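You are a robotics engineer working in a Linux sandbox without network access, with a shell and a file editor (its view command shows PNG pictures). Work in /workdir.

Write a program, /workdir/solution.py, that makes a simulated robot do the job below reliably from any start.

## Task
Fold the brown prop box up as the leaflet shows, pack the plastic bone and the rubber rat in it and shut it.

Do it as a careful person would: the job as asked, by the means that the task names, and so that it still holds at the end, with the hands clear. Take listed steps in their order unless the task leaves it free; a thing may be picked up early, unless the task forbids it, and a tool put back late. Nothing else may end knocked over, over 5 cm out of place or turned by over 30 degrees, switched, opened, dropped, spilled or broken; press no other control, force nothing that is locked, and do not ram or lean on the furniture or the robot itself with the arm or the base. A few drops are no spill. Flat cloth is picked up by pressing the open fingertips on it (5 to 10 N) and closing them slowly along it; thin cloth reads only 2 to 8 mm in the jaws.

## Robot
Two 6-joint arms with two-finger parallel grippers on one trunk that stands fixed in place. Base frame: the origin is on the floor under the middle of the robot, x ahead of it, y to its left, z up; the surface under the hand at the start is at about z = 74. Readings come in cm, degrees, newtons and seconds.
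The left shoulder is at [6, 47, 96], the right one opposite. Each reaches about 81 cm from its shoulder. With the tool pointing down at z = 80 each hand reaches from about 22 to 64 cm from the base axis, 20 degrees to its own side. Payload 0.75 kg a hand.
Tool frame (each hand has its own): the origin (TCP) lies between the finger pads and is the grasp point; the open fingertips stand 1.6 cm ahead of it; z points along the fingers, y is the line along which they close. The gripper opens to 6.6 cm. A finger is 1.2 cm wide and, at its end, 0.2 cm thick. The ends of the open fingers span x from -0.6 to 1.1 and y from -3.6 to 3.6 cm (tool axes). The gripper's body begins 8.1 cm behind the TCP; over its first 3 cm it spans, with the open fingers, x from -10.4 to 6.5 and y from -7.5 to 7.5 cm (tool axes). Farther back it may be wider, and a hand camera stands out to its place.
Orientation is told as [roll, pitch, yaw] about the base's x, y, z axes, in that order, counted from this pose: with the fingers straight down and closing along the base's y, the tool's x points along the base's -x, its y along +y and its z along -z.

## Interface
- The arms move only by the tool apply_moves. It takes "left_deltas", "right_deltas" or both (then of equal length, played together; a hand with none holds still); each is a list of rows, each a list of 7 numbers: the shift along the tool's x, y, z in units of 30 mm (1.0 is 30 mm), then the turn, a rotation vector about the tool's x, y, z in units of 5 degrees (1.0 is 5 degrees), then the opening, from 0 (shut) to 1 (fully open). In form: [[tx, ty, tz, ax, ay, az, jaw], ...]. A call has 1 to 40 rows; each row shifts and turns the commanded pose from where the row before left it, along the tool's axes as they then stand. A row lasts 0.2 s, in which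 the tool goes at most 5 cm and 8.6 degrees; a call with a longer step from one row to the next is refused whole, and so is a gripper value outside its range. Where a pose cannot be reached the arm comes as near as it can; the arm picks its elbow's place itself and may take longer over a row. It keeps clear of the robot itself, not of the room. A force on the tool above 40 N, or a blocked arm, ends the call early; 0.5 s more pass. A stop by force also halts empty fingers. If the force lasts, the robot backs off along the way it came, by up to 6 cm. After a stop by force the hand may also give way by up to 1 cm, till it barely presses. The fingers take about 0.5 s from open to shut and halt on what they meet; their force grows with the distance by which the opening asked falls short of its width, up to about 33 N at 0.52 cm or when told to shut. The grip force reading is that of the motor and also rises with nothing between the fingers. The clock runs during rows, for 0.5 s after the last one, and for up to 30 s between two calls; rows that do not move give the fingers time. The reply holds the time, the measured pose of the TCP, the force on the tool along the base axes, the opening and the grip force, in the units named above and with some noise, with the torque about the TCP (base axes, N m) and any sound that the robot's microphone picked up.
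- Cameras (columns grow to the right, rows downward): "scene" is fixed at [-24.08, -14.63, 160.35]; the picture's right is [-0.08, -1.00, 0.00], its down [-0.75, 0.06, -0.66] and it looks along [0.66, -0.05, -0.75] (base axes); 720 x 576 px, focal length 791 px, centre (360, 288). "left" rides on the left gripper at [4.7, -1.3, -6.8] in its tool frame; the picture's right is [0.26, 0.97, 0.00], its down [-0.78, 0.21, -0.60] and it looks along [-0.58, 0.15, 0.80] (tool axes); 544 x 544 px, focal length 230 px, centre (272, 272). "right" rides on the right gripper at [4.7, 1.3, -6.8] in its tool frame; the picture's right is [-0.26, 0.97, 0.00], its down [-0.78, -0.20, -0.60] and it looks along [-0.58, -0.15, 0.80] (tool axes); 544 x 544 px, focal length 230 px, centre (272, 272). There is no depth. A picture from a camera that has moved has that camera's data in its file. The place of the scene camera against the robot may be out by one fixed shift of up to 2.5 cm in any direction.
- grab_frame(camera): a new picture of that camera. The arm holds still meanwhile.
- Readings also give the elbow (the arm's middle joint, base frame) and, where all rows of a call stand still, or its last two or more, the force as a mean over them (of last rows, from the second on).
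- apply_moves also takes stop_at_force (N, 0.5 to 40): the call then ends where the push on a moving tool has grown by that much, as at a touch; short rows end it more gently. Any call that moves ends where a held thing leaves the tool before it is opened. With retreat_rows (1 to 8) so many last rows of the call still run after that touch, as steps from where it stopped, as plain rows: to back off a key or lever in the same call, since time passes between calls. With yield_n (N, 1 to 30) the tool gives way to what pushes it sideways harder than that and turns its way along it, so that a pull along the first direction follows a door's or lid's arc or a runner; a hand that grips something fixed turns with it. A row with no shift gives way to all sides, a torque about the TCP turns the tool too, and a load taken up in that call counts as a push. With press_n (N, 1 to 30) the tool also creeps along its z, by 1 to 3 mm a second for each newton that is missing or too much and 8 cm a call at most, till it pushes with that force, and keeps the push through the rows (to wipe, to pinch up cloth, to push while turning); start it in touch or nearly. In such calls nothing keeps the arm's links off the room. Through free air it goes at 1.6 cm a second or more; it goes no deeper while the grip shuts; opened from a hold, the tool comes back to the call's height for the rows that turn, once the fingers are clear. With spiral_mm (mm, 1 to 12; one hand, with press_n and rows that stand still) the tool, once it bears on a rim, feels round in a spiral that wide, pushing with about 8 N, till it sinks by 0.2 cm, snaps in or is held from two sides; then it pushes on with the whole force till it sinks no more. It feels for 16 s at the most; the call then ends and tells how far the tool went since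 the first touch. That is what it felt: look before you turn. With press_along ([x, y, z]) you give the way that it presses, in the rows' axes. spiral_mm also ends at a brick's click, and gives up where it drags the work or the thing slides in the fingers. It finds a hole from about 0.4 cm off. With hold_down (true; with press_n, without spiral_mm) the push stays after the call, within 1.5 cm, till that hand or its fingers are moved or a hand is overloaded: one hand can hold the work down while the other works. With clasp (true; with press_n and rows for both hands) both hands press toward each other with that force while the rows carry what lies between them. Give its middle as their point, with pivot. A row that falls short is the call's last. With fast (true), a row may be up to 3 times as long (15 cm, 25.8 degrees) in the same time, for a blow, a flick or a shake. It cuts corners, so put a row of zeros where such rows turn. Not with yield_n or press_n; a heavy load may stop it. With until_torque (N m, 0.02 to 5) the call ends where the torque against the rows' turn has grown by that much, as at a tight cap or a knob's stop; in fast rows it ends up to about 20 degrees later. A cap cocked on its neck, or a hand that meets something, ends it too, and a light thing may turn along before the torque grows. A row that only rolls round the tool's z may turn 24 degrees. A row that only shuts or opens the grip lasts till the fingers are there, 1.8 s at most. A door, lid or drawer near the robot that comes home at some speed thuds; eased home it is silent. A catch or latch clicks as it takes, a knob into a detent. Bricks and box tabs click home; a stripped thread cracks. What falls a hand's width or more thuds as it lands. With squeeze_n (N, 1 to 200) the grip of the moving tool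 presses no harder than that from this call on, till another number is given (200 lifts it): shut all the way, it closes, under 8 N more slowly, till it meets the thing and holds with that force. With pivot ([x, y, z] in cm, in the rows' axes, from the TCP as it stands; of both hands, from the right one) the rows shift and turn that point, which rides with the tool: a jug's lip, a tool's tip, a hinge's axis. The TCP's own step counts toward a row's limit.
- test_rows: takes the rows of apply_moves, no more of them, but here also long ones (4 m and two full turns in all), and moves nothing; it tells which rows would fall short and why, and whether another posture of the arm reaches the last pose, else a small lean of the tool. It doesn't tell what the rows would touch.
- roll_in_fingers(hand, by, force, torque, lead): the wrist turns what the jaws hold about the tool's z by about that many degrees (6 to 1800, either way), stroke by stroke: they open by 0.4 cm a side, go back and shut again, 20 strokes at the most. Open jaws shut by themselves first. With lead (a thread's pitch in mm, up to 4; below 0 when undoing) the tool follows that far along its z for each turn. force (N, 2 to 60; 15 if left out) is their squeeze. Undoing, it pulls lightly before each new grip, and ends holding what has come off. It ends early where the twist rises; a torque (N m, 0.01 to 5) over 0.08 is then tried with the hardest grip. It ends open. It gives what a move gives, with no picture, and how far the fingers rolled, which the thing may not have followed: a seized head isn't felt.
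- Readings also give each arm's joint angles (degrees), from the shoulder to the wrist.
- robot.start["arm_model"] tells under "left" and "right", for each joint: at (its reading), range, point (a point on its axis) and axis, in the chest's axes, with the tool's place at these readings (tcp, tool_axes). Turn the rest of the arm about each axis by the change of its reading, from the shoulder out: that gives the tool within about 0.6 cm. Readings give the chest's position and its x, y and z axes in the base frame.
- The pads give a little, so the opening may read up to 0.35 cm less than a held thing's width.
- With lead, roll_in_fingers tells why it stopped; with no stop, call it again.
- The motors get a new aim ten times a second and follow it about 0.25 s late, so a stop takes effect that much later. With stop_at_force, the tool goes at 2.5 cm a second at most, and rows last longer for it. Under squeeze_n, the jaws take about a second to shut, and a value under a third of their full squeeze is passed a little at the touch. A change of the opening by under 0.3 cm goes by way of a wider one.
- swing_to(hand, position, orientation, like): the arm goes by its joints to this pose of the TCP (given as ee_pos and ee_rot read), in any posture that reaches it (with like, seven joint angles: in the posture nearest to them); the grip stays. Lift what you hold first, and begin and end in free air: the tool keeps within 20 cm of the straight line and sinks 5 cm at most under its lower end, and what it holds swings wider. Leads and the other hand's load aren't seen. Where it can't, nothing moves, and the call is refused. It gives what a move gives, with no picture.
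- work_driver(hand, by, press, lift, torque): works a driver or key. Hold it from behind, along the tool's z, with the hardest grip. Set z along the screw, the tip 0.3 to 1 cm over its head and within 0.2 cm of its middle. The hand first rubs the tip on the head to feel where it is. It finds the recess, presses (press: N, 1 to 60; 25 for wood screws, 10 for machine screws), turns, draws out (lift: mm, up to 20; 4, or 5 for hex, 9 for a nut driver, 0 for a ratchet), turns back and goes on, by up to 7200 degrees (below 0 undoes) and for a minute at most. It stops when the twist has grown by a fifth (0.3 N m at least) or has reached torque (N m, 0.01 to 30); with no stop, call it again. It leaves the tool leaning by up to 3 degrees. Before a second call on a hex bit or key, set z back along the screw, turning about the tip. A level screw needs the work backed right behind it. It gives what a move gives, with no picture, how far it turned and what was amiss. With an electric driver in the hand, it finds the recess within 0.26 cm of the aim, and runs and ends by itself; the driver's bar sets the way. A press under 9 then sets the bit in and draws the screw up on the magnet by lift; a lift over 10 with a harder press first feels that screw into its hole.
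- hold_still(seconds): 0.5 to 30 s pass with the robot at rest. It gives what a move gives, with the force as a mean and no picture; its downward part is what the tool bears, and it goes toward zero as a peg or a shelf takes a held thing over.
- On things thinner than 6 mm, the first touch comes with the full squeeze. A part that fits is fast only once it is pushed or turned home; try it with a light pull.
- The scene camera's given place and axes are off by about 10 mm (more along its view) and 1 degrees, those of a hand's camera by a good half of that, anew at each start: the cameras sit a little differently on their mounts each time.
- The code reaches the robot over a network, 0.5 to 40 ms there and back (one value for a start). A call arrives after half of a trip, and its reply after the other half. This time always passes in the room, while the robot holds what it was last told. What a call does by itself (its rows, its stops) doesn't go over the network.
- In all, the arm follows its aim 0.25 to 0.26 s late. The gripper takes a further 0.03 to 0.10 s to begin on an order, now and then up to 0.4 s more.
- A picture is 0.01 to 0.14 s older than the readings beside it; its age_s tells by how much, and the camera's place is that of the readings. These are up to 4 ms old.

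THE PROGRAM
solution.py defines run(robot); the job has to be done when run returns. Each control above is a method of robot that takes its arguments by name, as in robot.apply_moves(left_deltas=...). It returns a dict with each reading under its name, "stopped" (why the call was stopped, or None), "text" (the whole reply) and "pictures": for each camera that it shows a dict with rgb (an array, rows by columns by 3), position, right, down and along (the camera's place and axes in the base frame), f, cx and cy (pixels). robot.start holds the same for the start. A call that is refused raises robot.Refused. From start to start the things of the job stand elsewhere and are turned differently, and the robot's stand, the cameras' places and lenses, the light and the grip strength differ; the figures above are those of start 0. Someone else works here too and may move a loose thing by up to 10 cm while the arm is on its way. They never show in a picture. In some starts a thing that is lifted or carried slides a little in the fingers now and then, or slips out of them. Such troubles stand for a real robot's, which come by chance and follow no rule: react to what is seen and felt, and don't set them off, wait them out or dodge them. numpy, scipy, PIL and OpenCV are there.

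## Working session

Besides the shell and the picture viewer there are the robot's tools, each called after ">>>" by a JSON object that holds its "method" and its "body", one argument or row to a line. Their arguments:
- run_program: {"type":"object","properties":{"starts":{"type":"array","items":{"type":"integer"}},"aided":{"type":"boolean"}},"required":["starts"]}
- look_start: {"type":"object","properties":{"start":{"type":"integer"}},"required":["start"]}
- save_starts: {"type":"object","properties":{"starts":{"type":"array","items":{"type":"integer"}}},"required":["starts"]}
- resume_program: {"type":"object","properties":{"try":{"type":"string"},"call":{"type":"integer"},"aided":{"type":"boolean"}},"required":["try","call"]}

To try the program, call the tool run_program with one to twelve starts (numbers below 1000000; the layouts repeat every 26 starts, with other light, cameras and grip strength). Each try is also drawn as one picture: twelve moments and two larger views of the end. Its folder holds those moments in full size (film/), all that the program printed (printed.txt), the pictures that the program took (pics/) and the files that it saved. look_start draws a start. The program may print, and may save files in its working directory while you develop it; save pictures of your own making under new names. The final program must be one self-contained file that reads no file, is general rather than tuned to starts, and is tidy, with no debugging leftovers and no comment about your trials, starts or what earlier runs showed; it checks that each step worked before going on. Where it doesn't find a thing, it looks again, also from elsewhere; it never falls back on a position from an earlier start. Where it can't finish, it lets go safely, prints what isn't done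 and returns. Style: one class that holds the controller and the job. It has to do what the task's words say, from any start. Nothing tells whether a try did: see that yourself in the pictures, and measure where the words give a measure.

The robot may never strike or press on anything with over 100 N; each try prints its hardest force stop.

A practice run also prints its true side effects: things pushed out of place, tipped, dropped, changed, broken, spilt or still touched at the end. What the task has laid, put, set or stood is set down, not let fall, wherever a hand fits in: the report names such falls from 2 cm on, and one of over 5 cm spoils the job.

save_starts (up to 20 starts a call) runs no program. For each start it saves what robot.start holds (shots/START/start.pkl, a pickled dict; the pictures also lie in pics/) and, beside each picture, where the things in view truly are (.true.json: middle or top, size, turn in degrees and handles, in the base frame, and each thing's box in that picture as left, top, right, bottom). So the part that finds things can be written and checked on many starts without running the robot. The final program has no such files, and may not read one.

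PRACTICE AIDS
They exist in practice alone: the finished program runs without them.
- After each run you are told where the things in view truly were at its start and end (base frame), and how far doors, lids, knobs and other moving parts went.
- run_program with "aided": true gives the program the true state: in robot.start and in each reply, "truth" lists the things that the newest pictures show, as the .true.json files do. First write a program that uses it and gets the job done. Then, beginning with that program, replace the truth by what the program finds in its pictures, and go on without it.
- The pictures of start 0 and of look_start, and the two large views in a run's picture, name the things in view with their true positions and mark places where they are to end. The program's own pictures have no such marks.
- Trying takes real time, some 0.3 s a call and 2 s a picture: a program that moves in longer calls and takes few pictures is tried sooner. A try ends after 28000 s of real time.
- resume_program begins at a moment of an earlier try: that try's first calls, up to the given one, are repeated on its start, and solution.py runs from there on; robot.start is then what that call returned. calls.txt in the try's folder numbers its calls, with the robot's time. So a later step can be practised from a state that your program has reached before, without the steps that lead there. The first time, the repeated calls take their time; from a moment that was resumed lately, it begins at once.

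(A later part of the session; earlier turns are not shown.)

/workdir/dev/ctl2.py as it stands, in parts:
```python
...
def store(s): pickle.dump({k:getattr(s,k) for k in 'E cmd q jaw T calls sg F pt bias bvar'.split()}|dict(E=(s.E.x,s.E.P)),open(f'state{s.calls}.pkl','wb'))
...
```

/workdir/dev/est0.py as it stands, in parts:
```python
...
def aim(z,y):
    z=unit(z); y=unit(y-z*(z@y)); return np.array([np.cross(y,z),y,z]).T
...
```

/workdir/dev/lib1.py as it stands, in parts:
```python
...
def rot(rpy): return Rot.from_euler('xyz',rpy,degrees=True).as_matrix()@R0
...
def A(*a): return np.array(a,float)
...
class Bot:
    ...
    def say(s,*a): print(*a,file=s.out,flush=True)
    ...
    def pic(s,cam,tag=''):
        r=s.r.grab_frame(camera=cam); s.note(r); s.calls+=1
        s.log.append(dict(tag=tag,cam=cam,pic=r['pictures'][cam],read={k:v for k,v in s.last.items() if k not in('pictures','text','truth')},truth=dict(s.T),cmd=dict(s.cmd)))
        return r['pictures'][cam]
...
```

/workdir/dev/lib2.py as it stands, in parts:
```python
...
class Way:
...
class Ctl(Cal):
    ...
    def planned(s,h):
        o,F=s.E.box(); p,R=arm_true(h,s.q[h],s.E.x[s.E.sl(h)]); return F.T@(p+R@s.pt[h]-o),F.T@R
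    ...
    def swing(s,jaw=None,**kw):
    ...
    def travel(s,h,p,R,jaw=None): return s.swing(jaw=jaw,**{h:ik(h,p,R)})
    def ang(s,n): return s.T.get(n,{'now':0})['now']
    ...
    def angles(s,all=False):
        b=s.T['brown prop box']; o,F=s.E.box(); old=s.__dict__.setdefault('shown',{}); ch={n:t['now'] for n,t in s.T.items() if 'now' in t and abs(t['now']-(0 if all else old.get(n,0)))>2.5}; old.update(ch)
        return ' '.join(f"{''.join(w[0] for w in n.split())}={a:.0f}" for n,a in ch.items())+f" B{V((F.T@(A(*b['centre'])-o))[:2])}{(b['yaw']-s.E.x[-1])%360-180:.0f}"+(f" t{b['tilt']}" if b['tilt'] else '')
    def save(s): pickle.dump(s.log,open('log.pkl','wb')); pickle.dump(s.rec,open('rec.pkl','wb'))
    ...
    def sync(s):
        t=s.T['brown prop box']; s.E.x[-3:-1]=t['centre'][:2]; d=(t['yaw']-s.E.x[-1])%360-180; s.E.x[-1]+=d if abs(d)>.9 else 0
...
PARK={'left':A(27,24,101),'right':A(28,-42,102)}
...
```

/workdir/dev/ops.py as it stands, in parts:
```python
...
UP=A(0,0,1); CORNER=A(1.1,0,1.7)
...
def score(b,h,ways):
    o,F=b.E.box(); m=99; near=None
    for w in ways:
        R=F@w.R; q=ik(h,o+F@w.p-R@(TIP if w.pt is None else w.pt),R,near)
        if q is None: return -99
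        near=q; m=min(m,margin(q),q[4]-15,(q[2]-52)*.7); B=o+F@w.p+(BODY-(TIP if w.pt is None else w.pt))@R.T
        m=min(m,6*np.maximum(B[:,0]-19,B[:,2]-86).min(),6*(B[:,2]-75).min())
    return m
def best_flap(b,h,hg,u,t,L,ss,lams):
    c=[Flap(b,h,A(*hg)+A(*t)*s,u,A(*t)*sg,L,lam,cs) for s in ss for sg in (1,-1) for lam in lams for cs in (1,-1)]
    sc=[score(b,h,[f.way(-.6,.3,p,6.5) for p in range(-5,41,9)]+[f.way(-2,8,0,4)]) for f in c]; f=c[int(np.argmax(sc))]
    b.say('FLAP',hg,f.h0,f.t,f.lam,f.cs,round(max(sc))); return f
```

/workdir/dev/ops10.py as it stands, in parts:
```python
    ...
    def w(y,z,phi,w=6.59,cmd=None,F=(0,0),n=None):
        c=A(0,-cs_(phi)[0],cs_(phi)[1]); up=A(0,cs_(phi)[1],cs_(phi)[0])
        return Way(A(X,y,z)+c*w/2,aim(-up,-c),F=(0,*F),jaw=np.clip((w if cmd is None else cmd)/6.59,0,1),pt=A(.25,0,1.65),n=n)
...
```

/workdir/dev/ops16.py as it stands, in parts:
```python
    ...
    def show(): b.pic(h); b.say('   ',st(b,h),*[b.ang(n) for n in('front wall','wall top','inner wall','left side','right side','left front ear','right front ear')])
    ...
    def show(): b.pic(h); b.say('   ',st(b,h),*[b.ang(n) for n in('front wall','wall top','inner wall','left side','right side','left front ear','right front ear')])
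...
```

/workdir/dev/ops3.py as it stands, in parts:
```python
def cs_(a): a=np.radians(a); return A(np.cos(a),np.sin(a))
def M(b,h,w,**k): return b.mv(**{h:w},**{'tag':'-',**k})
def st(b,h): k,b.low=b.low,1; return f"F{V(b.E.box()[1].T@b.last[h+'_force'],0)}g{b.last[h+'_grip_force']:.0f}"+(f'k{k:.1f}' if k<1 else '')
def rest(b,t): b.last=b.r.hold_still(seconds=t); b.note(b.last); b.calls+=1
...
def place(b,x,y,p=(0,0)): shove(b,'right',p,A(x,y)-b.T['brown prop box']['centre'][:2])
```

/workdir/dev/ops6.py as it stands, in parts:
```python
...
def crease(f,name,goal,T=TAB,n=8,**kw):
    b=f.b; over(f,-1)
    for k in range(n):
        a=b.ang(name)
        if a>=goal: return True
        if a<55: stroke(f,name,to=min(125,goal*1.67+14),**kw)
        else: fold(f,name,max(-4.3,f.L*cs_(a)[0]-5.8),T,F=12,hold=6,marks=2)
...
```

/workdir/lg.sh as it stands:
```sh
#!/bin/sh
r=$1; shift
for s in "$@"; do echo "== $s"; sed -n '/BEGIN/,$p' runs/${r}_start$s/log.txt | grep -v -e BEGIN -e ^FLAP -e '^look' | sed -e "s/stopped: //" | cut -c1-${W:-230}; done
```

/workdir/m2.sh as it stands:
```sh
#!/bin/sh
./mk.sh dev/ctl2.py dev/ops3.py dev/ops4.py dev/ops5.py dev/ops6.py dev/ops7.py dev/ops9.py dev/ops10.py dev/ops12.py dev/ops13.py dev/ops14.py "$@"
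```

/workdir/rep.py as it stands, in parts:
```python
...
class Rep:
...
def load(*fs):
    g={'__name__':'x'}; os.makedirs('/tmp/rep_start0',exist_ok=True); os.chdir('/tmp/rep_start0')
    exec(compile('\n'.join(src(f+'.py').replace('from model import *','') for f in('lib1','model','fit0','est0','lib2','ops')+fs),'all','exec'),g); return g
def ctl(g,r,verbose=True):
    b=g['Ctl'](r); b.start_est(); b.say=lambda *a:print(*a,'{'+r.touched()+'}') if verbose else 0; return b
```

```bash
cd /workdir && cat dev/ops.py | head -45; sed -n '31,73p' dev/ops3.py; cat dev/ops6.py dev/e15.py; sed -n 1,32p dev/ops10.py; ls runs/049_start15/*.pkl
```

```text
BODY=np.array([(-10.4,2.5,-10.2),(-10.4,-2.5,-10.2),(6.5,2,-7),(6.5,-2,-7),(2,7.5,-8.1),(-2,7.5,-8.1),(2,-7.5,-8.1),(-2,-7.5,-8.1)])
UP=A(0,0,1); CORNER=A(1.1,0,1.7)
class Flap:
    def __init__(s,b,h,hinge,u,t,L,lam=22,cs=1):
        s.b,s.h,s.h0,s.u,s.t,s.L,s.lam,s.cs=b,h,A(*hinge,0),A(*u,0),A(*t,0),L,lam,cs
    def R(s,phi):
        f=np.radians(phi); c=s.u*np.cos(f)+UP*np.sin(f); l=np.radians(s.lam)
        z=(s.u*np.sin(f)-UP*np.cos(f))*np.cos(l)+s.t*np.sin(l); R=aim(z,c)
        return (R if s.cs*R[:,0]@s.t<0 else aim(z,-c)),c
    def way(s,ui,z,phi,w,cmd=None,F=0,n=None):
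        R,c=s.R(phi)
        return Way(s.h0+s.u*ui+UP*z+c*w/2,R,F=(0,0,-F),jaw=np.clip((w if cmd is None else cmd)/6.59,0,1),pt=CORNER if s.cs>0 else A(-.6,0,1.7),n=n)
    def width(s,ui,phi,al):
        a,f=np.radians([al,phi]); return (s.L*np.cos(a)-ui)*np.cos(f)+(s.L*np.sin(a)-.15)*np.sin(f)
    def stroke(s,ui,al0,phi0,phi1,F,bite):
        a=np.radians(al0); r0=A(s.L*np.cos(a)-ui,s.L*np.sin(a)-.15); f=np.radians(phi0); hgt=r0@[-np.sin(f),np.cos(f)]
        out=[]
        for phi in np.r_[phi0+3,np.linspace(phi0+7,phi1,int((phi1-phi0-7)/5)+2)]:
            al=np.arange(0,120,.5); f=np.radians(phi); hh=-(s.L*np.cos(np.radians(al))-ui)*np.sin(f)+(s.L*np.sin(np.radians(al))-.15)*np.cos(f)
            al=al[np.argmin(abs(hh-hgt)+(al>phi+80))]; w=s.width(ui,phi,al); out.append(s.way(ui,.3,phi,w,w-bite,F))
        return out,al,w
    def fold(s,sq=6,F=9,top=40,ui=-.55):
        b,h=s.b,s.h; mv=lambda w,**k:b.mv(**{h:w},**k); w0=s.L-ui; W=min(6.55,w0+1.3)
        b.swing(**{h:s.way(ui-.25,7,-4.5,W)}); mv(s.way(ui-.25,1.5,-4.5,W))
        mv([s.way(ui-.25,.4,-4.5,W,F=3,n=3),s.way(ui-.25,.4,-4.5,w0,F=3,n=3)],tag='touch')
        ui2=ui-.25
        mv([s.way(ui2,.3,-2.7,w0,F=F,n=2),s.way(ui2,.3,-2.7,w0,w0-.6,F,n=1),s.way(ui2,.3,-2.7,w0,w0-.6,F,n=3)],squeeze_n=sq,tag='bite')
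        s.h0=s.h0+s.u*(ui2-ui)
        al=0; phi0=-2.7
        for k in range(2):
            ws,al,w=s.stroke(ui,al,phi0,top,F,.6); mv(ws,tag=f'stroke{k} a{al:.0f} w{w:.1f}')
            al-=21; w=s.width(ui,0,al); phi0=0
            mv([s.way(ui,.3,top,W,F=F,n=3),s.way(ui,.3,0,W,F=F)],tag='back')
            if k==0: mv([s.way(ui,.3,0,w,w-.6,F,n=4),s.way(ui,.3,0,w,w-.6,F,n=3)],tag=f'rebite w{w:.1f}')
        mv([s.way(ui,.3,0,w,F=F,n=4),s.way(ui,.3,8,w/2,F=F/2,n=4),s.way(-.15,.5,0,.3,0,n=4),s.way(-.15,.5,0,.3,0,n=3)],squeeze_n=12,tag='pinch')
    def bend(s,phi,hold=0):
        b,h=s.b,s.h; mv=lambda w,**k:b.mv(**{h:w},**k)
        P=lambda f,w=.3,c=0,n=None:s.way(-.35*np.sin(np.radians(f))-w/2*np.cos(np.radians(f)),.15+.35*np.cos(np.radians(f))-w/2*np.sin(np.radians(f)),f,w,c,n=n)
        mv([P(0,n=5),P(0,n=2),P(phi/2),P(phi),P(phi,n=2)],learn=0,tag=f'bend{phi}')
        if hold: b.wait(hold)
        f=max(0,phi-20); mv([P(f),s.way(-2,1.5,0,4,n=5),s.way(-2,1.5,0,4,n=2)],learn=0,tag='let go')
    def leave(s): s.b.mv(**{s.h:s.way(-2,8,0,4)})
def begin_right(robot,n=6):
    b=Ctl(robot); b.start_est()
    b.travel('left',PARK['left'],rot([0,0,0])); b.calibrate('right',n)
def fold(f,name,ui,table,F=18,sq=30,hold=0,marks=2):
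    """table: (panel angle, roll, force)"""
    b,h=f.b,f.h; b.sync(); a0=b.ang(name); W=min(6.59,gap(f,ui,0,a0)+1)
    seat(f,ui,a0,W,F)
    T=np.array([(a0,0,F)]+[t for t in table if t[0]>a0+4]); out=f'fold {name} {ui:.1f} {a0}:'
    def P(a,k=1):
        phi=np.interp(a,T[:,0],T[:,1]); w=min(6.59,gap(f,ui,phi,a)); return f.way(ui,.2,phi,w,max(0,w-.2*k),np.interp(a,T[:,0],T[:,2])*(1 if k else .8))
    As=np.linspace(a0,T[-1,0],int((T[-1,0]-a0)/5)+2)
    for part in np.array_split(As,marks):
        r=M(b,h,[P(a) for a in part],squeeze_n=sq,learn=0); out+=f" {part[-1]:.0f}:{b.ang(name):.0f}{st(b,h)}d{b.shift()@f.u:.1f}z{b.where(h,f.way(0,0,0,0).pt)[2]-P(part[-1]).p[2]:.1f}"
        if r['stopped']: break
    if hold: rest(b,hold)
    M(b,h,[P(a,0) for a in As[::-2] if .6*(b.ang(name)-14)-3<a<=part[-1]]+[f.way(ui,.2,0,W,F=F/2,n=3)],learn=0); M(b,h,[f.way(ui,1,0,W,n=3),f.way(ui,7,0,W)])
    b.say(f'#{b.calls}',out,'->',b.angles())
SWEEP=np.array([(-50,34,10,0,6.55),(-15,45,9.5,-1.5,6.5),(15,53,8,-4,6.5),(45,67,7,-8,6.45),(75,85,8,-15,5.5),(105,104,9,-25,4.2),(125,112,10,-27,3),(140,123,12,-27,2.05),(150,128,13,-27,1.5)])
def ear_ways(sx,sy,flip):
    S=A(sx,sy,1); p=S*[8.15-2.2,8.33-4.33,0]
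    def way(a,z=.2,F=0,n=None):
        az,roll,ln,w=[np.interp(a,SWEEP[:,0],SWEEP[:,i]) for i in range(1,5)]
        c,l,up=(RZ(az)@RY(-roll)@RX(ln)).T*S
        return Way(p+UP*(z+.6*abs(l[2]))+c*w/2,aim(-up,c*flip),F=(0,0,-F),jaw=w/6.59,pt=A(.25,0,1.65),n=n)
    return way
def sweep(b,h,sx,sy,name,F=14,end=140,hold=0):
    b.sync(); As=np.r_[-50,np.arange(-15,end,7.5),end]
    sc,w=max([(score(b,h,[w(-50,8)]+[w(a) for a in As[::3]]),w) for fl in(1,-1) for w in [ear_ways(sx,sy,fl)]],key=lambda x:x[0])
    b.swing(**{h:w(-50,9)},tag='-'); b.pic(h); b.sync(); out=f'sweep {name} {sc:.0f}'
    M(b,h,[w(-50,6),w(-50,1.2)]); M(b,h,[w(-50,F=3,n=3),w(-50,F=F,n=3)])
    for part in np.array_split(As,3):
        M(b,h,[w(a,F=F) for a in part],squeeze_n=25,learn=0); out+=f" {part[-1]:.0f}:{b.ang(name):.0f}{st(b,h)}{b.angles().split(' B')[1]}"
    if hold: rest(b,hold)
    M(b,h,[w(a,F=F*.7) for a in As[::-2] if a>60],learn=0); M(b,h,[w(60,1,n=4),w(60,8)])
    b.say(f'#{b.calls}',out,'->',b.ang(name),b.angles())
def shove(b,h,p,d,F=7):
    """drag the blank by a fingertip at p (box frame) by d (base frame)"""
    b.sync(); o,Fb=b.E.box(); p=A(*p,0); d=Fb.T@A(*d,0); c=[]
    for az in range(0,360,30):
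        for tilt in(8,20,32):
            v=Fb.T@unit([*(o+Fb@p-shoulder(h))[:2],0]); R=aim(v*np.sin(np.radians(tilt))-UP*np.cos(np.radians(tilt)),A(*cs_(az),0))
            W=lambda q,z,F=0,n=None,R=R:Way(q+UP*z,R,F=(0,0,-F),jaw=0,pt=A(.25+.8*np.sign(R[2,0]*-1)*(abs(R[2,0])>.05),0,1.68),n=n)
            c.append((min(15,score(b,h,[W(p,8),W(p,0),W(p+d,0),W(p+d,8)]))-tilt*.1-abs(R[2,0])*5,W))
    sc,W=max(c,key=lambda x:x[0]); b.swing(**{h:W(p,8)},tag='-'); M(b,h,W(p,1.2)); M(b,h,[W(p,.2,3,3),W(p,.2,F,2),W(p+d,.2,F)],step=1.2); M(b,h,[W(p+d,1,n=3),W(p+d,8)])
    b.say(f'#{b.calls} shove {V(p)} {V(d)} {sc:.0f}',b.angles()); b.sync()
def place(b,x,y,p=(0,0)): shove(b,'right',p,A(x,y)-b.T['brown prop box']['centre'][:2])
def inward(b,h,p):
    o,F=b.E.box(); return -F.T@unit([*(o+F@p-shoulder(h))[:2],0])
def seat(f,ui,al,W,F,p0=None):
    p0=-np.degrees(.22/max(3,f.width(ui,0,al)))*(al<12) if p0 is None else p0
    w=lambda z,k=0,**kw:(lambda y:(setattr(y,'p',y.p-k*inward(f.b,f.h,y.p)),y)[1])(f.way(ui,z,p0,W,**kw))
    M(f.b,f.h,[w(f.L*cs_(al)[1]+1.5,.3),w(1.2,.3),w(.2,F=3,n=3),w(.2,F=F,n=4)])
def stroke(f,name,sq=10,F=18,top=42,to=None,hold=4,clear=.65,deep=-2.4):
    b,h=f.b,f.h; b.sync(); al=b.ang(name); ui=max(deep,f.L*cs_(al)[0]+clear+.2*(al<8)-6.59)
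    w0=f.width(ui,0,al); p0=-np.degrees(.22/w0)*(al<12); w0=f.width(ui,p0,al); W=min(6.59,w0+1)
    seat(f,ui,al,W,F,p0)
    M(b,h,[f.way(ui,.2,p0,w0,w0,F,n=3),f.way(ui,.2,p0,w0,w0-1.2,F,n=1),f.way(ui,.2,p0,w0,w0-1.2,F,n=5)],squeeze_n=sq,step=9); w1=b.wd(h)
    h0=f.L*cs_(al)[1]; ws=[]
    for phi in np.r_[p0+2,p0+4,np.linspace(p0+7,top,11)]:
        a=phi+np.degrees(np.arcsin(min(.95,(h0-ui*cs_(phi)[1])/f.L))); w=f.width(ui,phi,a); ws.append(f.way(ui,.2,phi,w,max(0,w-1.2),F*np.interp(phi,[10,top],[1,.8]),n=1))
    M(b,h,ws); a1=b.ang(name); out=f'[{al:.0f} ui{ui:.1f} w{w1-w0:.1f},{b.wd(h)-w:.1f} {a1:.0f}/{a:.0f} d{b.shift()@f.u:.1f}{st(b,h)}'
    P=lambda a,phi=top,k=1,F=F*.8:f.way(ui,.2,phi,np.clip(gap(f,ui,phi,a),.3,6.59),max(0,gap(f,ui,phi,a)-.3*k),F)
    if to and a>top+42:
        M(b,h,[P(x) for x in np.linspace(a,to,8)],squeeze_n=22,learn=0); out+=f' shut {b.ang(name):.0f} d{b.shift()@f.u:.1f}{st(b,h)}'; a=to
    if hold: rest(b,hold)
    r=.55*(a-25); W=min(6.59,gap(f,ui,0,r)+1.2)
    if a>90: ws=[P(x,np.interp(x,[r,90,a],[0,5,top]),-1) for x in np.linspace(a,r,12)]
    else: ws=[f.way(ui,.2,top,w,F=F*.8,n=1),f.way(ui,.2,top,W,F=F*.8,n=4),f.way(ui,.2,top/2,W,F=F/2)]
    M(b,h,ws+[f.way(ui,.2,top/2*(a<=90),W,F=F/2,n=2),f.way(ui,1.2,top/2*(a<=90),W,n=3),f.way(ui,6,0,W)],learn=0)
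    b.say(f'#{b.calls}',name,out,'] ->',b.angles())
TAB=[(85,5,12),(100,25,12),(120,36,14),(140,36,14),(153,32,14)]
def crease(f,name,goal,T=TAB,n=8,**kw):
    b=f.b; over(f,-1)
    for k in range(n):
        a=b.ang(name)
        if a>=goal: return True
        if a<55: stroke(f,name,to=min(125,goal*1.67+14),**kw)
        else: fold(f,name,max(-4.3,f.L*cs_(a)[0]-5.8),T,F=12,hold=6,marks=2)
def curl(b): crease(best_flap(b,'right',(0,13.9),(0,1),(1,0),4.92,(0,),(12,17)),'roll',72,sq=11,F=20)
def wing(b,name,hg,u,L,top,goal): crease(best_flap(b,'right',hg,u,(u[1],u[0]),L,(0,),(12,18)),name,goal,[(85,8,12),(100,26,12),(125,36,12),(150,35,12),(top,24,12)],sq=11,F=20,n=6)
def wings(b):
    wing(b,'left lid wing',(7.7,-23.3),(1,0),3.98,160,80); wing(b,'lid flap',(0,-29.7),(0,-1),3.95,174,95); wing(b,'right lid wing',(-7.7,-23.3),(-1,0),3.98,160,80)
def wall(b,sx,nm,v):
    h='right'; lam=10; nm+=' side'; F=[20,16,23,13][v]
    f=best_flap(b,h,(sx*8.15,0),(sx,0),(0,1),4.9,(0,),(lam,)); over(f,-1)
    if not lift(f,nm,sq=[10,9,11,8][v],F=F,hold=5,ui=[-.8,-1.2,-1.2,-.8][v]): return False
    T=[(85,5,14),(100,25,14),(120,36,16),(140,36,18),(153,32,20)]
    for k in range(2):
        if b.ang(nm)<86: fold(f,nm,max(-4.8,4.9*cs_(b.ang(nm))[0]-5.9),T,F=14,hold=8,marks=3)
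    return b.ang(nm)>80
def run(robot):
    b=begin_right(robot); v=variant()%4
    try:
        place(b,42,-21)
        ok=[wall(b,1,'left',v),wall(b,-1,'right',v)]; b.pic('scene'); b.store()
        for sx,nm,o in ((1,'left',ok[0]),(-1,'right',ok[1])):
            if o:
                for sy,n in((-1,'back'),(1,'front')): sweep(b,'right',sx,sy,f'{nm} {n} ear',hold=4,F=[14,10,14,7][v])
    except RuntimeError as e: b.say(e)
    b.travel('right',PARK['right'],rot([0,0,0])); b.pic('scene'); b.store(); b.save()
def chord(b,name):
    if name!='roll': return b.ang(name)
    c=cs_(b.ang('inner wall')); return b.ang('wall top')+np.degrees(np.arctan2(4.58*c[1],.68+4.58*c[0]))
def wi(b,look=True):
    if look: b.pic('right')
    return f"{b.ang('wall top'):.0f}/{b.ang('inner wall'):.0f}"+(f"/f{b.ang('front wall'):.0f}" if b.ang('front wall')>3 else '')
def stroke2(f,name,sq=10,F=18,top=42,hold=4,bite=1.2,dh=0,clear=.65,deep=-2.6):
    b,h=f.b,f.h; b.sync(); al=chord(b,name); ui=max(deep,f.L*cs_(al)[0]+clear+.2*(al<8)-6.59)
    w0=f.width(ui,0,al); p0=-np.degrees(.22/w0)*(al<12); w0=f.width(ui,p0,al); W=min(6.59,w0+1)
    seat(f,ui,al,W,F,p0)
    M(b,h,[f.way(ui,.2,p0,w0,w0,F,n=3),f.way(ui,.2,p0,w0,w0-bite,F,n=1),f.way(ui,.2,p0,w0,w0-bite,F,n=5)],squeeze_n=sq,step=9); w1=b.wd(h); g1=b.last[h+'_grip_force']
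    h0=f.L*cs_(al)[1]; ws=[]
    for phi in np.r_[p0+2,p0+4,np.linspace(p0+7,top,11)]:
        hh=np.interp(phi,[0,top],[h0,max(min(h0,1.2),h0-dh)])
        a=phi+np.degrees(np.arcsin(min(.95,(hh-ui*cs_(phi)[1])/f.L))); w=f.width(ui,phi,a); ws.append(f.way(ui,.2,phi,w,max(0,w-bite),F*np.interp(phi,[10,top],[1,.8]),n=1))
    M(b,h,ws); out=f'[{al:.0f} ui{ui:.1f} w{w1-w0:.1f}g{g1:.0f},{b.wd(h)-w:.1f} {wi(b)} c{chord(b,name):.0f}/{a:.0f} d{b.shift()@f.u:.1f}{st(b,h)}'
    if hold: rest(b,hold)
    r=.55*(a-25); W=min(6.59,gap(f,ui,0,r)+1.2)
    ws=[f.way(ui,.2,top,w,F=F*.8,n=1),f.way(ui,.2,top,W,F=F*.8,n=4),f.way(ui,.2,top/2,W,F=F/2)]
    M(b,h,ws+[f.way(ui,.2,top/2,W,F=F/2,n=2),f.way(ui,1.2,top/2,W,n=3),f.way(ui,6,0,W)],learn=0)
    b.say(f'#{b.calls}',name,out,'] ->',wi(b))
def curl2(b,s1,s2,bite,dh,go=50):
    f=best_flap(b,'right',(0,13.56),(0,1),(1,0),5.22,(0,),(12,17)); over(f,-1)
    for k in range(7):
        a=chord(b,'roll')
        if a>=go: break
        if a<17: stroke2(f,'roll',sq=s1,F=21)
        else: stroke2(f,'roll',sq=s2,F=16,bite=bite,dh=dh)
    else: return
    fold(f,'roll',max(-3.6,f.L*cs_(a)[0]-5.9),[(90,1,14),(105,20,14),(120,34,14),(140,36,14)],F=14,hold=6,marks=3); b.say(wi(b))
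def curl3(b):
    f=best_flap(b,'right',(0,13.56),(0,1),(1,0),5.22,(0,),(12,17)); over(f,-1)
runs/049_start15/log.pkl
runs/049_start15/rec.pkl
runs/049_start15/state390.pkl
```

```bash
cd /workdir && cat > dev/e29.py <<'E'
def up(b,h,dz=10):
    p,R=b.planned(h); M(b,h,[Way(p,R,n=4),Way(p+UP*dz,R)])
def press_top(b):
    b.sync(); h='right'; W=None; c=[]
    for fl in(1,-1):
        for t in(10,18):
            R=aim(-UP*cs_(t)[0]+A(.5,.866,0)*cs_(t)[1],A(fl,0,0)); W=lambda X,z,F=0,n=None,R=R:Way(A(X,7.95,z),R,F=(0,0,-F),jaw=0,pt=A(.25,0,1.65),n=n)
            c.append((min(10,score(b,h,[W(0,12),W(0,5)]))+t*.1,W))
    W=max(c,key=lambda x:x[0])[1]; b.swing(right=W(0,12),tag='over'); M(b,h,W(0,6.3))
    for F in(5,15,25): M(b,h,W(0,5.3,F,4),tag=f'top{F}',learn=0); b.pic(h); b.say(st(b,h),b.ang('wall top'),b.ang('inner wall'),b.ang('front wall'))
    M(b,h,[W(0,5.3,0,3),W(0,12)])
def run(robot):
    b=Ctl(robot); b.load('/workdir/runs/049_start15/state390.pkl'); b.say('BEGIN'); b.cap=43
    try:
        up(b,'right'); up(b,'left',8); b.travel('left',PARK['left']+[0,-6,0],rot([0,0,0])); b.pic('scene'); press_top(b); b.store()
        for nm,hg,u,L in(('left lid wing',(7.7,-23.3),(1,0),3.98),('right lid wing',(-7.7,-23.3),(-1,0),3.98),('lid flap',(0,-29.7),(0,-1),3.95)):
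            crease(best_flap(b,'right',hg,u,(u[1],u[0]),L,(0,),(12,18)),nm,62,[(85,8,12),(100,26,12),(125,36,12)],sq=11,F=20,n=5); b.store()
    except RuntimeError as e: b.say(e)
    b.pic('scene'); b.store(); b.save()
E
./m2.sh dev/ops16.py dev/e29.py; sed -n '46,59p' dev/ops.py
```

```text
    b.travel('right',PARK['right'],rot([0,0,0])); b.pic('scene'); b.store(); b.say('BEGIN')
    return b
def score(b,h,ways):
    o,F=b.E.box(); m=99; near=None
    for w in ways:
        R=F@w.R; q=ik(h,o+F@w.p-R@(TIP if w.pt is None else w.pt),R,near)
        if q is None: return -99
        near=q; m=min(m,margin(q),q[4]-15,(q[2]-52)*.7); B=o+F@w.p+(BODY-(TIP if w.pt is None else w.pt))@R.T
        m=min(m,6*np.maximum(B[:,0]-19,B[:,2]-86).min(),6*(B[:,2]-75).min())
    return m
def best_flap(b,h,hg,u,t,L,ss,lams):
    c=[Flap(b,h,A(*hg)+A(*t)*s,u,A(*t)*sg,L,lam,cs) for s in ss for sg in (1,-1) for lam in lams for cs in (1,-1)]
    sc=[score(b,h,[f.way(-.6,.3,p,6.5) for p in range(-5,41,9)]+[f.way(-2,8,0,4)]) for f in c]; f=c[int(np.argmax(sc))]
    b.say('FLAP',hg,f.h0,f.t,f.lam,f.cs,round(max(sc))); return f
```

>>> {"method": "resume_program", "body": {
  "try": "049_start15",
  "call": 390,
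  "aided": true
}}

```text
start 15: the program ran to its end; ended at 1398 s after 85 calls; force stops 1, the hardest at 40 N; side effects: none; picture: runs/050_start15/film.png
truly, at the start (base frame, cm): brown prop box middle [40.5, -20.6, 74.1], turned 171.0 degrees; plastic bone middle [35.2, 7.5, 75.2], turned -18.0 degrees; brown prop box inside top [40.4, -20.7, 74.3], turned 171.0 degrees; rubber rat middle [54.8, 8.9, 75.3], turned -136.0 degrees; brown prop box right side middle [30.0, -18.8, 74.1], turned to 0.0 degrees (shut 90.0, open 0.0); brown prop box right front ear middle [31.8, -7.7, 74.1], turned to -0.0 degrees (shut 90.0, open 0.0); brown prop box front wall middle [42.3, -9.6, 74.1], turned to -0.0 degrees (shut 90.0, open 0.0); brown prop box wall top middle [42.7, -6.8, 74.1], turned to -0.0 degrees (shut 90.0, open 0.0); brown prop box right back ear middle [28.2, -29.8, 74.1], turned to 0.0 degrees (shut 90.0, open 0.0); brown prop box inner wall middle [43.2, -4.1, 74.1], turned to 0.0 degrees (shut 90.0, open 0.0); brown prop box back wall middle [38.6, -31.5, 74.1], turned to -0.0 degrees (shut 90.0, open 0.0); brown prop box left side middle [50.9, -22.3, 74.1], turned to 0.0 degrees (shut 90.0, open 0.0); brown prop box left front ear middle [52.8, -11.2, 74.1], turned to -0.0 degrees (shut 90.0, open 0.0); brown prop box left back ear middle [49.1, -33.2, 74.1], turned to 0.0 degrees (shut 90.0, open 0.0); brown prop box right lid wing middle [27.4, -40.8, 74.1], turned to 0.0 degrees (shut 90.0, open 0.0); brown prop box lid middle [36.9, -42.0, 74.1], turned to 0.0 degrees (shut 90.0, open 0.0)
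truly, at the end (base frame, cm): brown prop box middle [34.8, -7.2, 74.2], turned 178.0 degrees; plastic bone middle [54.9, -14.5, 75.2], turned -91.0 degrees; brown prop box inside top [34.8, -7.4, 74.3], turned 178.0 degrees; rubber rat middle [54.8, 8.9, 75.3], turned -136.0 degrees; brown prop box lid flap middle [33.7, -37.7, 76.1], turned to 71.8 degrees (shut 90.0, open 0.0); brown prop box lid middle [34.0, -28.9, 74.1], turned to 0.0 degrees (shut 90.0, open 0.0); brown prop box left lid wing middle [42.7, -29.5, 75.8], turned to 59.3 degrees (shut 90.0, open 0.0); brown prop box right lid wing middle [24.4, -28.9, 74.2], turned to 0.9 degrees (shut 90.0, open 0.0); brown prop box back wall middle [34.4, -18.3, 74.2], turned to -0.0 degrees (shut 90.0, open 0.0); brown prop box right back ear middle [29.0, -16.0, 76.6], turned to 76.4 degrees (shut 90.0, open 0.0); brown prop box left back ear middle [39.9, -16.3, 76.6], turned to 77.5 degrees (shut 90.0, open 0.0); brown prop box wall top middle [35.1, 1.1, 79.0], turned to 93.2 degrees (shut 90.0, open 0.0); brown prop box front wall middle [35.1, 1.5, 76.6], turned to 89.4 degrees (shut 90.0, open 0.0); brown prop box inner wall middle [35.1, 0.8, 76.6], turned to 86.0 degrees (shut 90.0, open 0.0); brown prop box right side middle [26.6, -6.9, 76.6], turned to 89.8 degrees (shut 90.0, open 0.0); brown prop box left side middle [42.9, -7.5, 76.6], turned to 90.1 degrees (shut 90.0, open 0.0)
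truly, parts that move: brown prop box right side turns from 90 (shut) to 0 (open) degrees: 0 at the start, 0 to 90.2 on the way, 89.8 at the end; brown prop box right front ear turns from 90 (shut) to 0 (open) degrees: -0 at the start, -0 to -0 on the way, -0 at the end; brown prop box front wall turns from 90 (shut) to 0 (open) degrees: -0 at the start, -0 to 89.9 on the way, 89.4 at the end; brown prop box wall top turns from 90 (shut) to 0 (open) degrees: -0 at the start, -0 to 95 on the way, 93.2 at the end; brown prop box right back ear turns from 90 (shut) to 0 (open) degrees: 0 at the start, 0 to 76.6 on the way, 76.4 at the end; brown prop box inner wall turns from 90 (shut) to 0 (open) degrees: 0 at the start, 0 to 109.4 on the way, 86 at the end; brown prop box back wall turns from 90 (shut) to 0 (open) degrees: -0 at the start, -1.1 to 0.4 on the way, -0 at the end; brown prop box left side turns from 90 (shut) to 0 (open) degrees: 0 at the start, 0 to 90.5 on the way, 90.1 at the end
```

```bash
cd /workdir && W=200 ./lg.sh 050 15
```

```text
== 15
#393  l (-6.6,29.1,25.4) e(-0.1,-0.4,0.0) F(5,-14,2) w2.7 | rs=90 rfe=90 fw=90 wt=80 rbe=77 iw=99 ls=90 lfe=90 lbe=78 B(0.0,0.0)0 
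#395 over r (0.1,8.0,11.9) e(0.1,0.1,-0.1) F(14,11,-3) w0.0 |  B(0.0,0.0)0 
#397 top5 r (-0.2,7.9,5.1) e(-0.2,0.0,-0.2) F(-1,0,12) w0.0 |  B(0.0,0.0)0 t1 
F(-1,0,12)g26 80.4 98.7 89.5
#399 top15 r (-0.2,7.9,5.1) e(-0.2,0.0,-0.2) F(-13,-10,17) w0.0 | wt=88 iw=91 B(0.0,0.0)0 t1 
F(-13,-10,17)g26 88.2 91.0 89.4
#401 top25 r (-0.2,7.8,5.0) e(-0.2,-0.1,-0.3) F(1,2,28) w0.0 | wt=95 iw=86 B(0.0,0.0)0 
F(1,2,28)g26 95.0 85.5 89.5
#410 left lid wing [0 ui-1.8 w0.4,-1.3 14/59 d-0.1F(0,2,20)g0 ] -> llw=14 B(-0.3,0.1)0
#415 left lid wing [14 ui-2.1 w-1.0,-1.0 54/78 d-0.7F(4,1,21)g9 ] -> llw=26 B(-0.9,0.5)-4
#421 left lid wing [26 ui-2.3 w-1.0,-0.6 69/98 d-0.6F(7,1,21)g9 shut 70 d-0.6F(7,-1,25)g19 ] -> llw=35 B(-1.5,0.5)-3
#427 left lid wing [35 ui-2.4 w-1.2,0.1 80/114 d-0.7F(6,-3,22)g9 shut 80 d-0.7F(8,3,25)g19 ] ->  B(-1.5,0.5)-3
#433 left lid wing [36 ui-2.4 w-1.1,-1.3 117/114 d-0.1F(10,4,18)g0 shut 107 d-0.5F(7,-2,21)g0 ] -> llw=60 B(-0.9,0.3)-2
  !436 r (-9.3,-23.1,4.4) e(-0.1,0.3,4.4) F(3,2,6) w6.6 right OUT: row 4 (row 4: the arm would meet the robot's body; short by 1.2 cm and 0.0 degr
  !437 r (-9.3,-23.2,4.4) e(-0.6,0.2,4.4) F(2,1,6) w6.6 right OUT: row 1 (row 1: the arm would meet the robot's body; short by 0.6 cm and 1.0 degr
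  !438 r (-9.3,-23.2,4.4) e(-1.5,-0.3,2.1) F(3,3,4) w5.1 right OUT: row 1 (row 1: the arm would meet the robot's body; short by 0.3 cm and 1.0 degr
#440 right lid wing [1 ui-1.8 w0.9,0.1 1/60 d0.0F(3,3,4)g0 ] ->  B(0.0,0.0)0
  !441 r (-9.5,-23.5,4.7) e(-0.4,-0.1,4.7) F(3,2,6) w6.6 right OUT: row 2 (row 2: the arm would meet the robot's body; short by 0.6 cm and 0.0 degr
  !442 r (-9.6,-23.5,4.7) e(-0.8,-0.1,4.7) F(3,3,6) w6.6 right OUT: row 1 (row 1: the arm would meet the robot's body; short by 0.6 cm and 1.0 degr
  !443 r (-9.6,-23.5,4.7) e(-1.8,-0.7,2.4) F(0,0,5) w4.8 right OUT: row 1 (row 1: the arm would meet the robot's body; short by 0.6 cm and 1.0 degr
#445 right lid wing [1 ui-1.8 w0.8,-0.2 1/60 d0.0F(0,0,5)g0 ] ->  B(0.2,0.1)0
  !446 r (-9.7,-23.6,4.7) e(-0.6,-0.2,4.7) F(3,2,6) w6.6 right OUT: row 2 (row 2: the arm would meet the robot's body; short by 0.7 cm and 0.0 degr
  !447 r (-9.7,-23.6,4.7) e(-1.0,-0.2,4.7) F(1,1,5) w6.6 right OUT: row 1 (row 1: the arm would meet the robot's body; short by 0.6 cm and 1.0 degr
  !448 r (-9.7,-23.6,4.6) e(-2.0,-0.8,2.4) F(0,0,5) w4.8 right OUT: row 1 (row 1: the arm would meet the robot's body; short by 0.3 cm and 1.0 degr
#450 right lid wing [1 ui-1.8 w0.8,-0.2 1/60 d0.0F(0,0,5)g0 ] ->  B(0.1,0.0)0
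  !451 r (-9.5,-23.3,3.6) e(-0.3,0.1,3.6) F(4,2,6) w6.6 right OUT: row 3 (row 3: the arm would meet the robot's body; short by 1.1 cm and 1.0 degr
  !452 r (-9.5,-23.3,3.5) e(-0.8,0.1,3.5) F(3,1,6) w6.6 right OUT: row 1 (row 1: the arm would meet the robot's body; short by 0.6 cm and 1.0 degr
  !453 r (-9.6,-23.4,3.5) e(-1.8,-0.6,1.3) F(0,0,5) w5.7 right OUT: row 1 (row 1: the arm would meet the robot's body; short by 0.4 cm and 1.0 degr
  !456 r (-9.4,-23.6,6.0) e(-0.1,-0.3,0.0) F(8,8,-5) w6.6 [stop 9 ]
#456 right lid wing [1 ui-1.8 w0.8,0.7 1/60 d0.0F(0,0,5)g0 ] ->  B(0.8,0.2)0
  !457 r (-9.0,-23.3,1.1) e(0.2,0.1,1.1) F(-6,-6,5) w6.6 right OUT: row 6 (row 6: the arm would meet the robot's body; short by 0.9 cm and 1.0 degr
  !458 r (-9.0,-23.2,1.2) e(-0.2,0.1,1.1) F(-6,-6,6) w6.6 right OUT: row 1 (row 1: the arm would meet the robot's body; short by 0.5 cm and 1.0 degr
  !459 r (-9.0,-23.1,1.1) e(-1.1,-0.3,-1.2) F(-3,-5,6) w5.1 right OUT: row 2 (row 2: the arm would meet the robot's body; short by 0.4 cm and 1.0 degr
  !461 r (-8.9,-23.0,1.1) e(0.4,0.1,-5.0) F(-4,-3,5) w3.9 right OUT: row 1 (row 1: the arm would meet the robot's body; short by 0.3 cm and 1.0 degr
#461 right lid wing [1 ui-1.8 w0.9,0.1 1/60 d0.0F(-3,-5,6)g0 ] ->  B(0.0,0.0)0
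#468 lid flap [0 ui-1.8 w0.0,-0.1 64/60 d0.2F(-13,-15,31)g10 ] -> lf=34 B(0.2,1.0)0
#474 lid flap [34 ui-2.4 w-1.0,-1.3 137/114 d0.1F(-9,-8,22)g0 shut 122 d0.0F(-1,-4,27)g0 ] -> lf=72 B(0.1,0.1)0
```

```bash
cd /workdir && cat > dev/ops17.py <<'E'
def up(b,h,dz=10):
    p,R=b.planned(h); M(b,h,[Way(p,R,n=4),Way(p+UP*dz,R)])
def pway(X,fl=-1,lam=0):
    def way(p,phi,w=0,cmd=None,F=(0,0),n=None):
        c=A(0,-cs_(phi)[0],cs_(phi)[1]); up=A(0,cs_(phi)[1],cs_(phi)[0]); up=up*cs_(lam)[0]-A(cs_(lam)[1],0,0)
        return Way(A(X,*p),aim(-up,c*fl),F=(0,*F),jaw=np.clip((w if cmd is None else cmd)/6.59,0,1),pt=A(.25,0,1.65),n=n)
    return way
def lidpt(bw,ld,d,off=0,fl=None,a=0):
    p=A(-8.65,.15)+4.9*cs_(180-bw)+d*cs_(180-bw-ld)+off*cs_(270-bw-ld)
    return p if fl is None else p+a*cs_(180-bw-ld-fl)
LID=('back wall','lid','lid flap','left lid wing','right lid wing')
def lshow(b,h='right'): b.pic('scene'); b.pic(h); b.say('   ',st(b,'left'),st(b,'right'),*[b.ang(n) for n in LID+('left side','right side','left back ear','wall top')],b.angles().split(' B')[1])
def front_hold(b,F=15,roll=40):
    b.sync(); w=pway(0); b.swing(left=w((10,11),roll),tag='over'); M(b,'left',w((7.9,6.5),roll)); M(b,'left',[w((7.6,5.3),roll,F=(0,-3),n=3),w((7.6,5.3),roll,F=(0,-F),n=4)],tag='hold')
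def raise_lid(b):
    b.sync(); h='right'; f0=b.ang('lid flap')
    def pin(T,ww,out=0,n=2,k=0,w=None):
        fl=f0-T*.2; return (w or W)(lidpt(.8*T,.2*T,16.2,0,fl,2+out),T+fl-90,ww,F=k*cs_(90-T),n=n)
    W=max([pway(0,fl,l) for fl in(1,-1) for l in(0,10)],key=lambda w:score(b,h,[pin(T,0,w=w) for T in(0,20,40,65)]+[pin(38,0,6,w=w)]+[w(lidpt(30,8,14,3),-65)]))
    b.swing(right=pin(0,3.5,7),tag='over'); M(b,h,pin(0,3.5,3)); M(b,h,[pin(0,3.5),pin(0,0,n=5),pin(0,0,n=2)],squeeze_n=15,tag='pinch',learn=0)
    for Ts in((10,20,35),(50,65)): M(b,h,[pin(T,0,k=1) for T in Ts],tag='lift'); lshow(b)
    rest(b,3); M(b,h,[pin(50,0),pin(35,0),pin(35,3.5,n=4),pin(35,3.5,5)],tag='off'); lshow(b)
PATH=np.array([(30,6,14,-65),(50,12,13.5,-65),(70,18,13,-62),(88,28,12,-55),(90,45,11,-45),(90,60,10.5,-35),(90,70,10.5,-28),(90,78,11,-22),(90,84,11.5,-18),(90,90,12,-15)])
def lid_way(b,fl,u,off=.4,F=2,n=None):
    bw,ld,d,phi=[np.interp(u,np.arange(len(PATH)),PATH[:,k]) for k in range(4)]
    return pway(0,fl)(lidpt(bw,ld,d,off),phi,F=F*cs_(90-bw-ld),n=n)
def push_lid(b,us,first=True):
    h='right'; fl=max((1,-1),key=lambda f:score(b,h,[lid_way(b,f,u) for u in range(10)]))
    if first:
        b.sync(); w=pway(0,fl); p=lid_way(b,fl,us[0],4).p[1:]; b.swing(right=w((-34,27),-40),tag='behind'); M(b,h,[w((-34,p[1]+2),-65),lid_way(b,fl,us[0],4,0)],tag='under')
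    for u0,u in zip(us,us[1:]): M(b,h,[lid_way(b,fl,x,n=2) for x in np.linspace(u0,u,4)],tag=f'u{u}',learn=0); lshow(b)
    return fl
E
cat > dev/e30.py <<'E'
def run(robot):
    b=Ctl(robot); b.load('/workdir/runs/050_start15/state475.pkl'); b.say('BEGIN'); b.cap=43
    try:
        place(b,43,-8,(0,-12)); b.pic('scene'); place(b,43,-8,(0,0))
        for nm,hg,u,L in(('right lid wing',(-7.7,-23.3),(-1,0),3.98),('left lid wing',(7.7,-23.3),(1,0),3.98)):
            crease(best_flap(b,'right',hg,u,(u[1],u[0]),L,(0,),(12,18)),nm,70,[(85,8,12),(100,26,12),(125,36,12),(137,36,12)],sq=11,F=20,n=6); b.store()
        b.pic('scene'); place(b,41,-8,(0,0)); b.store()
        front_hold(b); raise_lid(b); b.store(); push_lid(b,[0,1,2,3,4,5]); b.store()
    except RuntimeError as e: b.say(e)
    b.pic('scene'); b.store(); b.save()
E
ls runs/050_start15/*.pkl; ./m2.sh dev/ops16.py dev/ops17.py dev/e30.py
cat > r7.py <<'E'
from rep import *
g=load('ctl2','ops3','ops4','ops5','ops6','ops7','ops9','ops10','ops12','ops13','ops14','ops16','ops17')
wg,fp=map(float,sys.argv[1:3]); P=(41,-8,0)
r=Rep(P,{'side':90,'back ear':77,'front ear':90,'front wall':90,'wall top':90,'inner wall':90,'wing':wg,'flap':fp},err=0); b=ctl(g,r); b.cap=43; b.store=lambda:0
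g['front_hold'](b); g['raise_lid'](b); g['push_lid'](b,[0,1,2,3,4,5,6,7,8,9])
n=len(r.film); r.show([5,7,8,10,11,13,15,16,17,n-1],P,views=((0,0),),ctr=(0,-8,12),sc=4,size=(190,170))
E
python r7.py 80 80 | cut -c1-220
```

```text
runs/050_start15/log.pkl
runs/050_start15/rec.pkl
runs/050_start15/state403.pkl
runs/050_start15/state433.pkl
runs/050_start15/state461.pkl
runs/050_start15/state474.pkl
runs/050_start15/state475.pkl
#1 over l (-0.2,9.9,10.8) e(-0.2,-0.1,-0.2) F(-16,15,7) w0.0 | ls=91 rs=91 lfe=90 rfe=90 lbe=77 rbe=77 fw=90 wt=88 iw=91 llw=80 rlw=80 lf=80 B(0.0,0.0)0  {lfe/wt:4 rfe/wt:4}
#3 hold l (0.1,7.7,5.3) e(0.1,0.1,0.0) F(-17,17,26) w-0.0 | wt=92 iw=89 B(0.1,-0.1)-0  {lfe/wt:9 rfe/wt:9 lF1/wt:14}
#4 over r (0.0,-31.4,9.0) e(0.0,-0.1,0.0) F(-19,-2,9) w3.5 |  B(0.0,0.0)-0  {lF1/wt:14 lfe/wt:9 rfe/wt:9}
#6 pinch r (0.0,-30.1,2.1) e(0.0,0.0,0.0) F(-2,-1,14) w0.2 |  B(0.0,0.0)-0  {lF1/wt:14 lfe/wt:9 rfe/wt:9 rF1/lf:16 rF-1/lf:16}
#7 lift r (0.1,-25.7,13.9) e(0.1,-0.1,0.2) F(-20,-13,5) w0.2 | lf=91 B(0.0,1.9)0 t16  {lF1/wt:16 rF1/lf:16 rF-1/lf:18 lfe/wt:9 rfe/wt:9 lbe/bw:2 rbe/bw:2 lF1/iw:6}
    F(-5,6,16)g0 F(-20,-13,5)g15 1.1 2.0 90.9 80.0 80.0 90.7 90.7 77.1 90.1 (0.0,1.9)0 t16 {}
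#10 lift r (-0.1,-17.0,20.2) e(-0.1,0.2,0.0) F(-21,-22,1) w0.2 | wt=88 iw=91 bw=7 l=8 B(-0.2,7.1)0 t22  {lF1/wt:3 lF1/iw:2 rF1/lf:16 rF-1/lf:17 lfe/wt:5 rfe/wt:5 lF1/b:3 lbe/bw:1 rbe/bw:1}
    F(-2,2,10)g0 F(-21,-22,1)g15 7.4 7.6 93.0 80.0 80.0 90.6 90.6 77.2 88.3 (-0.2,7.1)0 t22 {}
#14 off r (0.0,-24.0,18.3) e(0.0,0.1,-0.1) F(6,3,-10) w3.5 | bw=-2 l=-2 lf=80 B(-0.2,3.1)0 t21  {lF1/b:2 rF1/lf:16 rF-1/lf:19 lfe/wt:7 lfe/iw:3 rfe/wt:7 rfe/iw:3 lF1/iw:7 lF1/wt:2}
    F(-3,2,10)g0 F(6,3,-10)g0 -2.2 -1.5 80.0 80.0 80.0 90.9 90.9 77.1 89.8 (-0.2,3.1)0 t21 {}
#17 behind r (0.1,-34.2,26.9) e(0.1,-0.2,-0.1) F(23,-4,-1) w0.0 |  B(0.0,0.1)1 t19  {lF1/iw:3 lfe/wt:4 lfe/iw:1 rfe/wt:4 rfe/iw:1}
#18 under r (-0.1,-26.3,7.7) e(-0.1,0.3,0.1) F(0,0,15) w-0.0 |  B(0.0,0.2)1 t18  {lF1/iw:3 lfe/wt:4 lfe/iw:1 rfe/wt:4 rfe/iw:1 lF1/wt:1}
#19 u1 r (-0.1,-18.2,15.7) e(-0.1,0.3,0.1) F(3,-1,-14) w-0.0 | bw=7 l=7 B(0.2,3.2)0 t25  {lF1/wt:1 lF1/iw:3 lfe/wt:4 lfe/iw:1 rfe/wt:4 rfe/iw:1 rF1/l:1 lF1/b:2 lbe/bw:1 rbe/bw:1}
    F(-2,2,10)g0 F(3,-1,-14)g0 7.1 6.7 80.1 80.0 80.0 90.7 90.7 77.3 88.4 (0.2,3.2)0 t25 {}
#22 u2 r (0.1,-11.2,17.7) e(0.1,0.0,0.0) F(-16,-9,9) w-0.0 | bw=13 l=35 B(0.2,3.2)0 t25  {lF1/b:7 rF1/l:4 lfe/wt:7 lfe/iw:1 lbe/bw:4 rfe/wt:7 rfe/iw:1 rbe/bw:4}
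    F(-2,2,10)g0 F(-16,-9,9)g0 13.0 34.7 80.2 80.0 80.0 89.8 89.8 78.2 87.2 (0.2,3.2)0 t25 {}
#25 u3 r (0.1,-4.0,16.0) e(0.1,-0.1,0.0) F(-18,-13,10) w0.0 | l=91 B(0.3,3.5)0 t23  {lF1/b:6 rF1/l:3 lfe/wt:7 lfe/iw:1 lbe/bw:4 rfe/wt:7 rfe/iw:1 rbe/bw:4 rF-1/l:2}
    F(-2,2,10)g0 F(-18,-13,10)g0 12.7 90.9 80.2 80.0 80.0 90.0 90.0 78.8 86.8 (0.3,3.5)0 t23 {}
#28 u4 r (-0.3,-1.0,12.9) e(-0.3,0.2,-0.2) F(-18,-14,9) w-0.0 | bw=1 l=61 B(0.4,20.2)-1  {lF1/b:5 rF-1/l:5 lfe/wt:7 lfe/iw:1 lbe/bw:5 rfe/wt:7 rfe/iw:1 rbe/bw:5 ls/llw:3 rs/rlw:3 rF1/l:7 lF-1/l:1}
    F(-2,2,10)g0 F(-18,-14,9)g0 0.6 60.7 80.2 80.0 80.0 90.2 90.2 77.1 88.2 (0.4,20.2)-1 {}
#31 u5 r (-0.1,0.2,10.4) e(-0.1,0.0,-0.2) F(-19,-17,7) w-0.0 | l=63 B(0.3,19.9)-1  {lF-1/l:1 rF1/l:1 lfe/wt:3 rfe/wt:3}
    F(-2,2,10)g0 F(-19,-17,7)g0 2.3 63.3 80.2 80.0 80.0 90.5 90.5 77.0 88.3 (0.3,19.9)-1 {}
#34 u6 r (0.0,1.0,8.8) e(0.0,-0.1,-0.3) F(-19,-19,7) w-0.0 | bw=3 l=67 B(0.2,19.6)-0  {lF-1/l:1 rF1/l:1 lfe/wt:3 rfe/wt:3}
    F(-2,2,10)g0 F(-19,-19,7)g0 3.2 67.4 80.2 80.0 80.0 90.7 90.7 77.0 88.3 (0.2,19.6)-0 {}
#37 u7 r (0.1,1.8,7.5) e(0.1,-0.2,-0.3) F(-20,-21,6) w-0.0 | l=71 B(0.2,19.3)-0  {lF-1/l:1 rF1/l:1 lfe/wt:3 rfe/wt:3}
    F(-2,3,10)g0 F(-20,-21,6)g0 5.0 70.9 80.2 80.0 80.0 90.8 90.8 77.0 88.4 (0.2,19.3)-0 {}
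#40 u8 r (0.1,2.5,6.5) e(0.1,-0.2,-0.2) F(-21,-24,7) w-0.0 | l=75 B(0.2,19.1)-0  {lF-1/l:2 rF1/l:2 lfe/wt:3 rfe/wt:3 rB0/lf:2}
    F(-2,3,10)g0 F(-21,-24,7)g0 5.4 75.2 81.8 80.0 80.0 91.0 91.0 77.0 88.4 (0.2,19.1)-0 {}
#43 u9 r (0.7,3.1,6.1) e(0.7,-0.2,0.7) F(-22,-28,13) w-0.0 | bw=0 l=82 B(0.6,19.6)0  {lF-1/l:2 rB0/lf:7 rF1/l:2 lfe/wt:3 rfe/wt:3 rFmax:39 lbe/bw:1 rbe/bw:1 lB0/lf:5}
    F(-2,5,8)g0 F(-22,-28,13)g0 0.0 82.3 82.3 80.0 80.0 91.0 91.0 77.0 88.4 (0.6,19.6)0 {}
```

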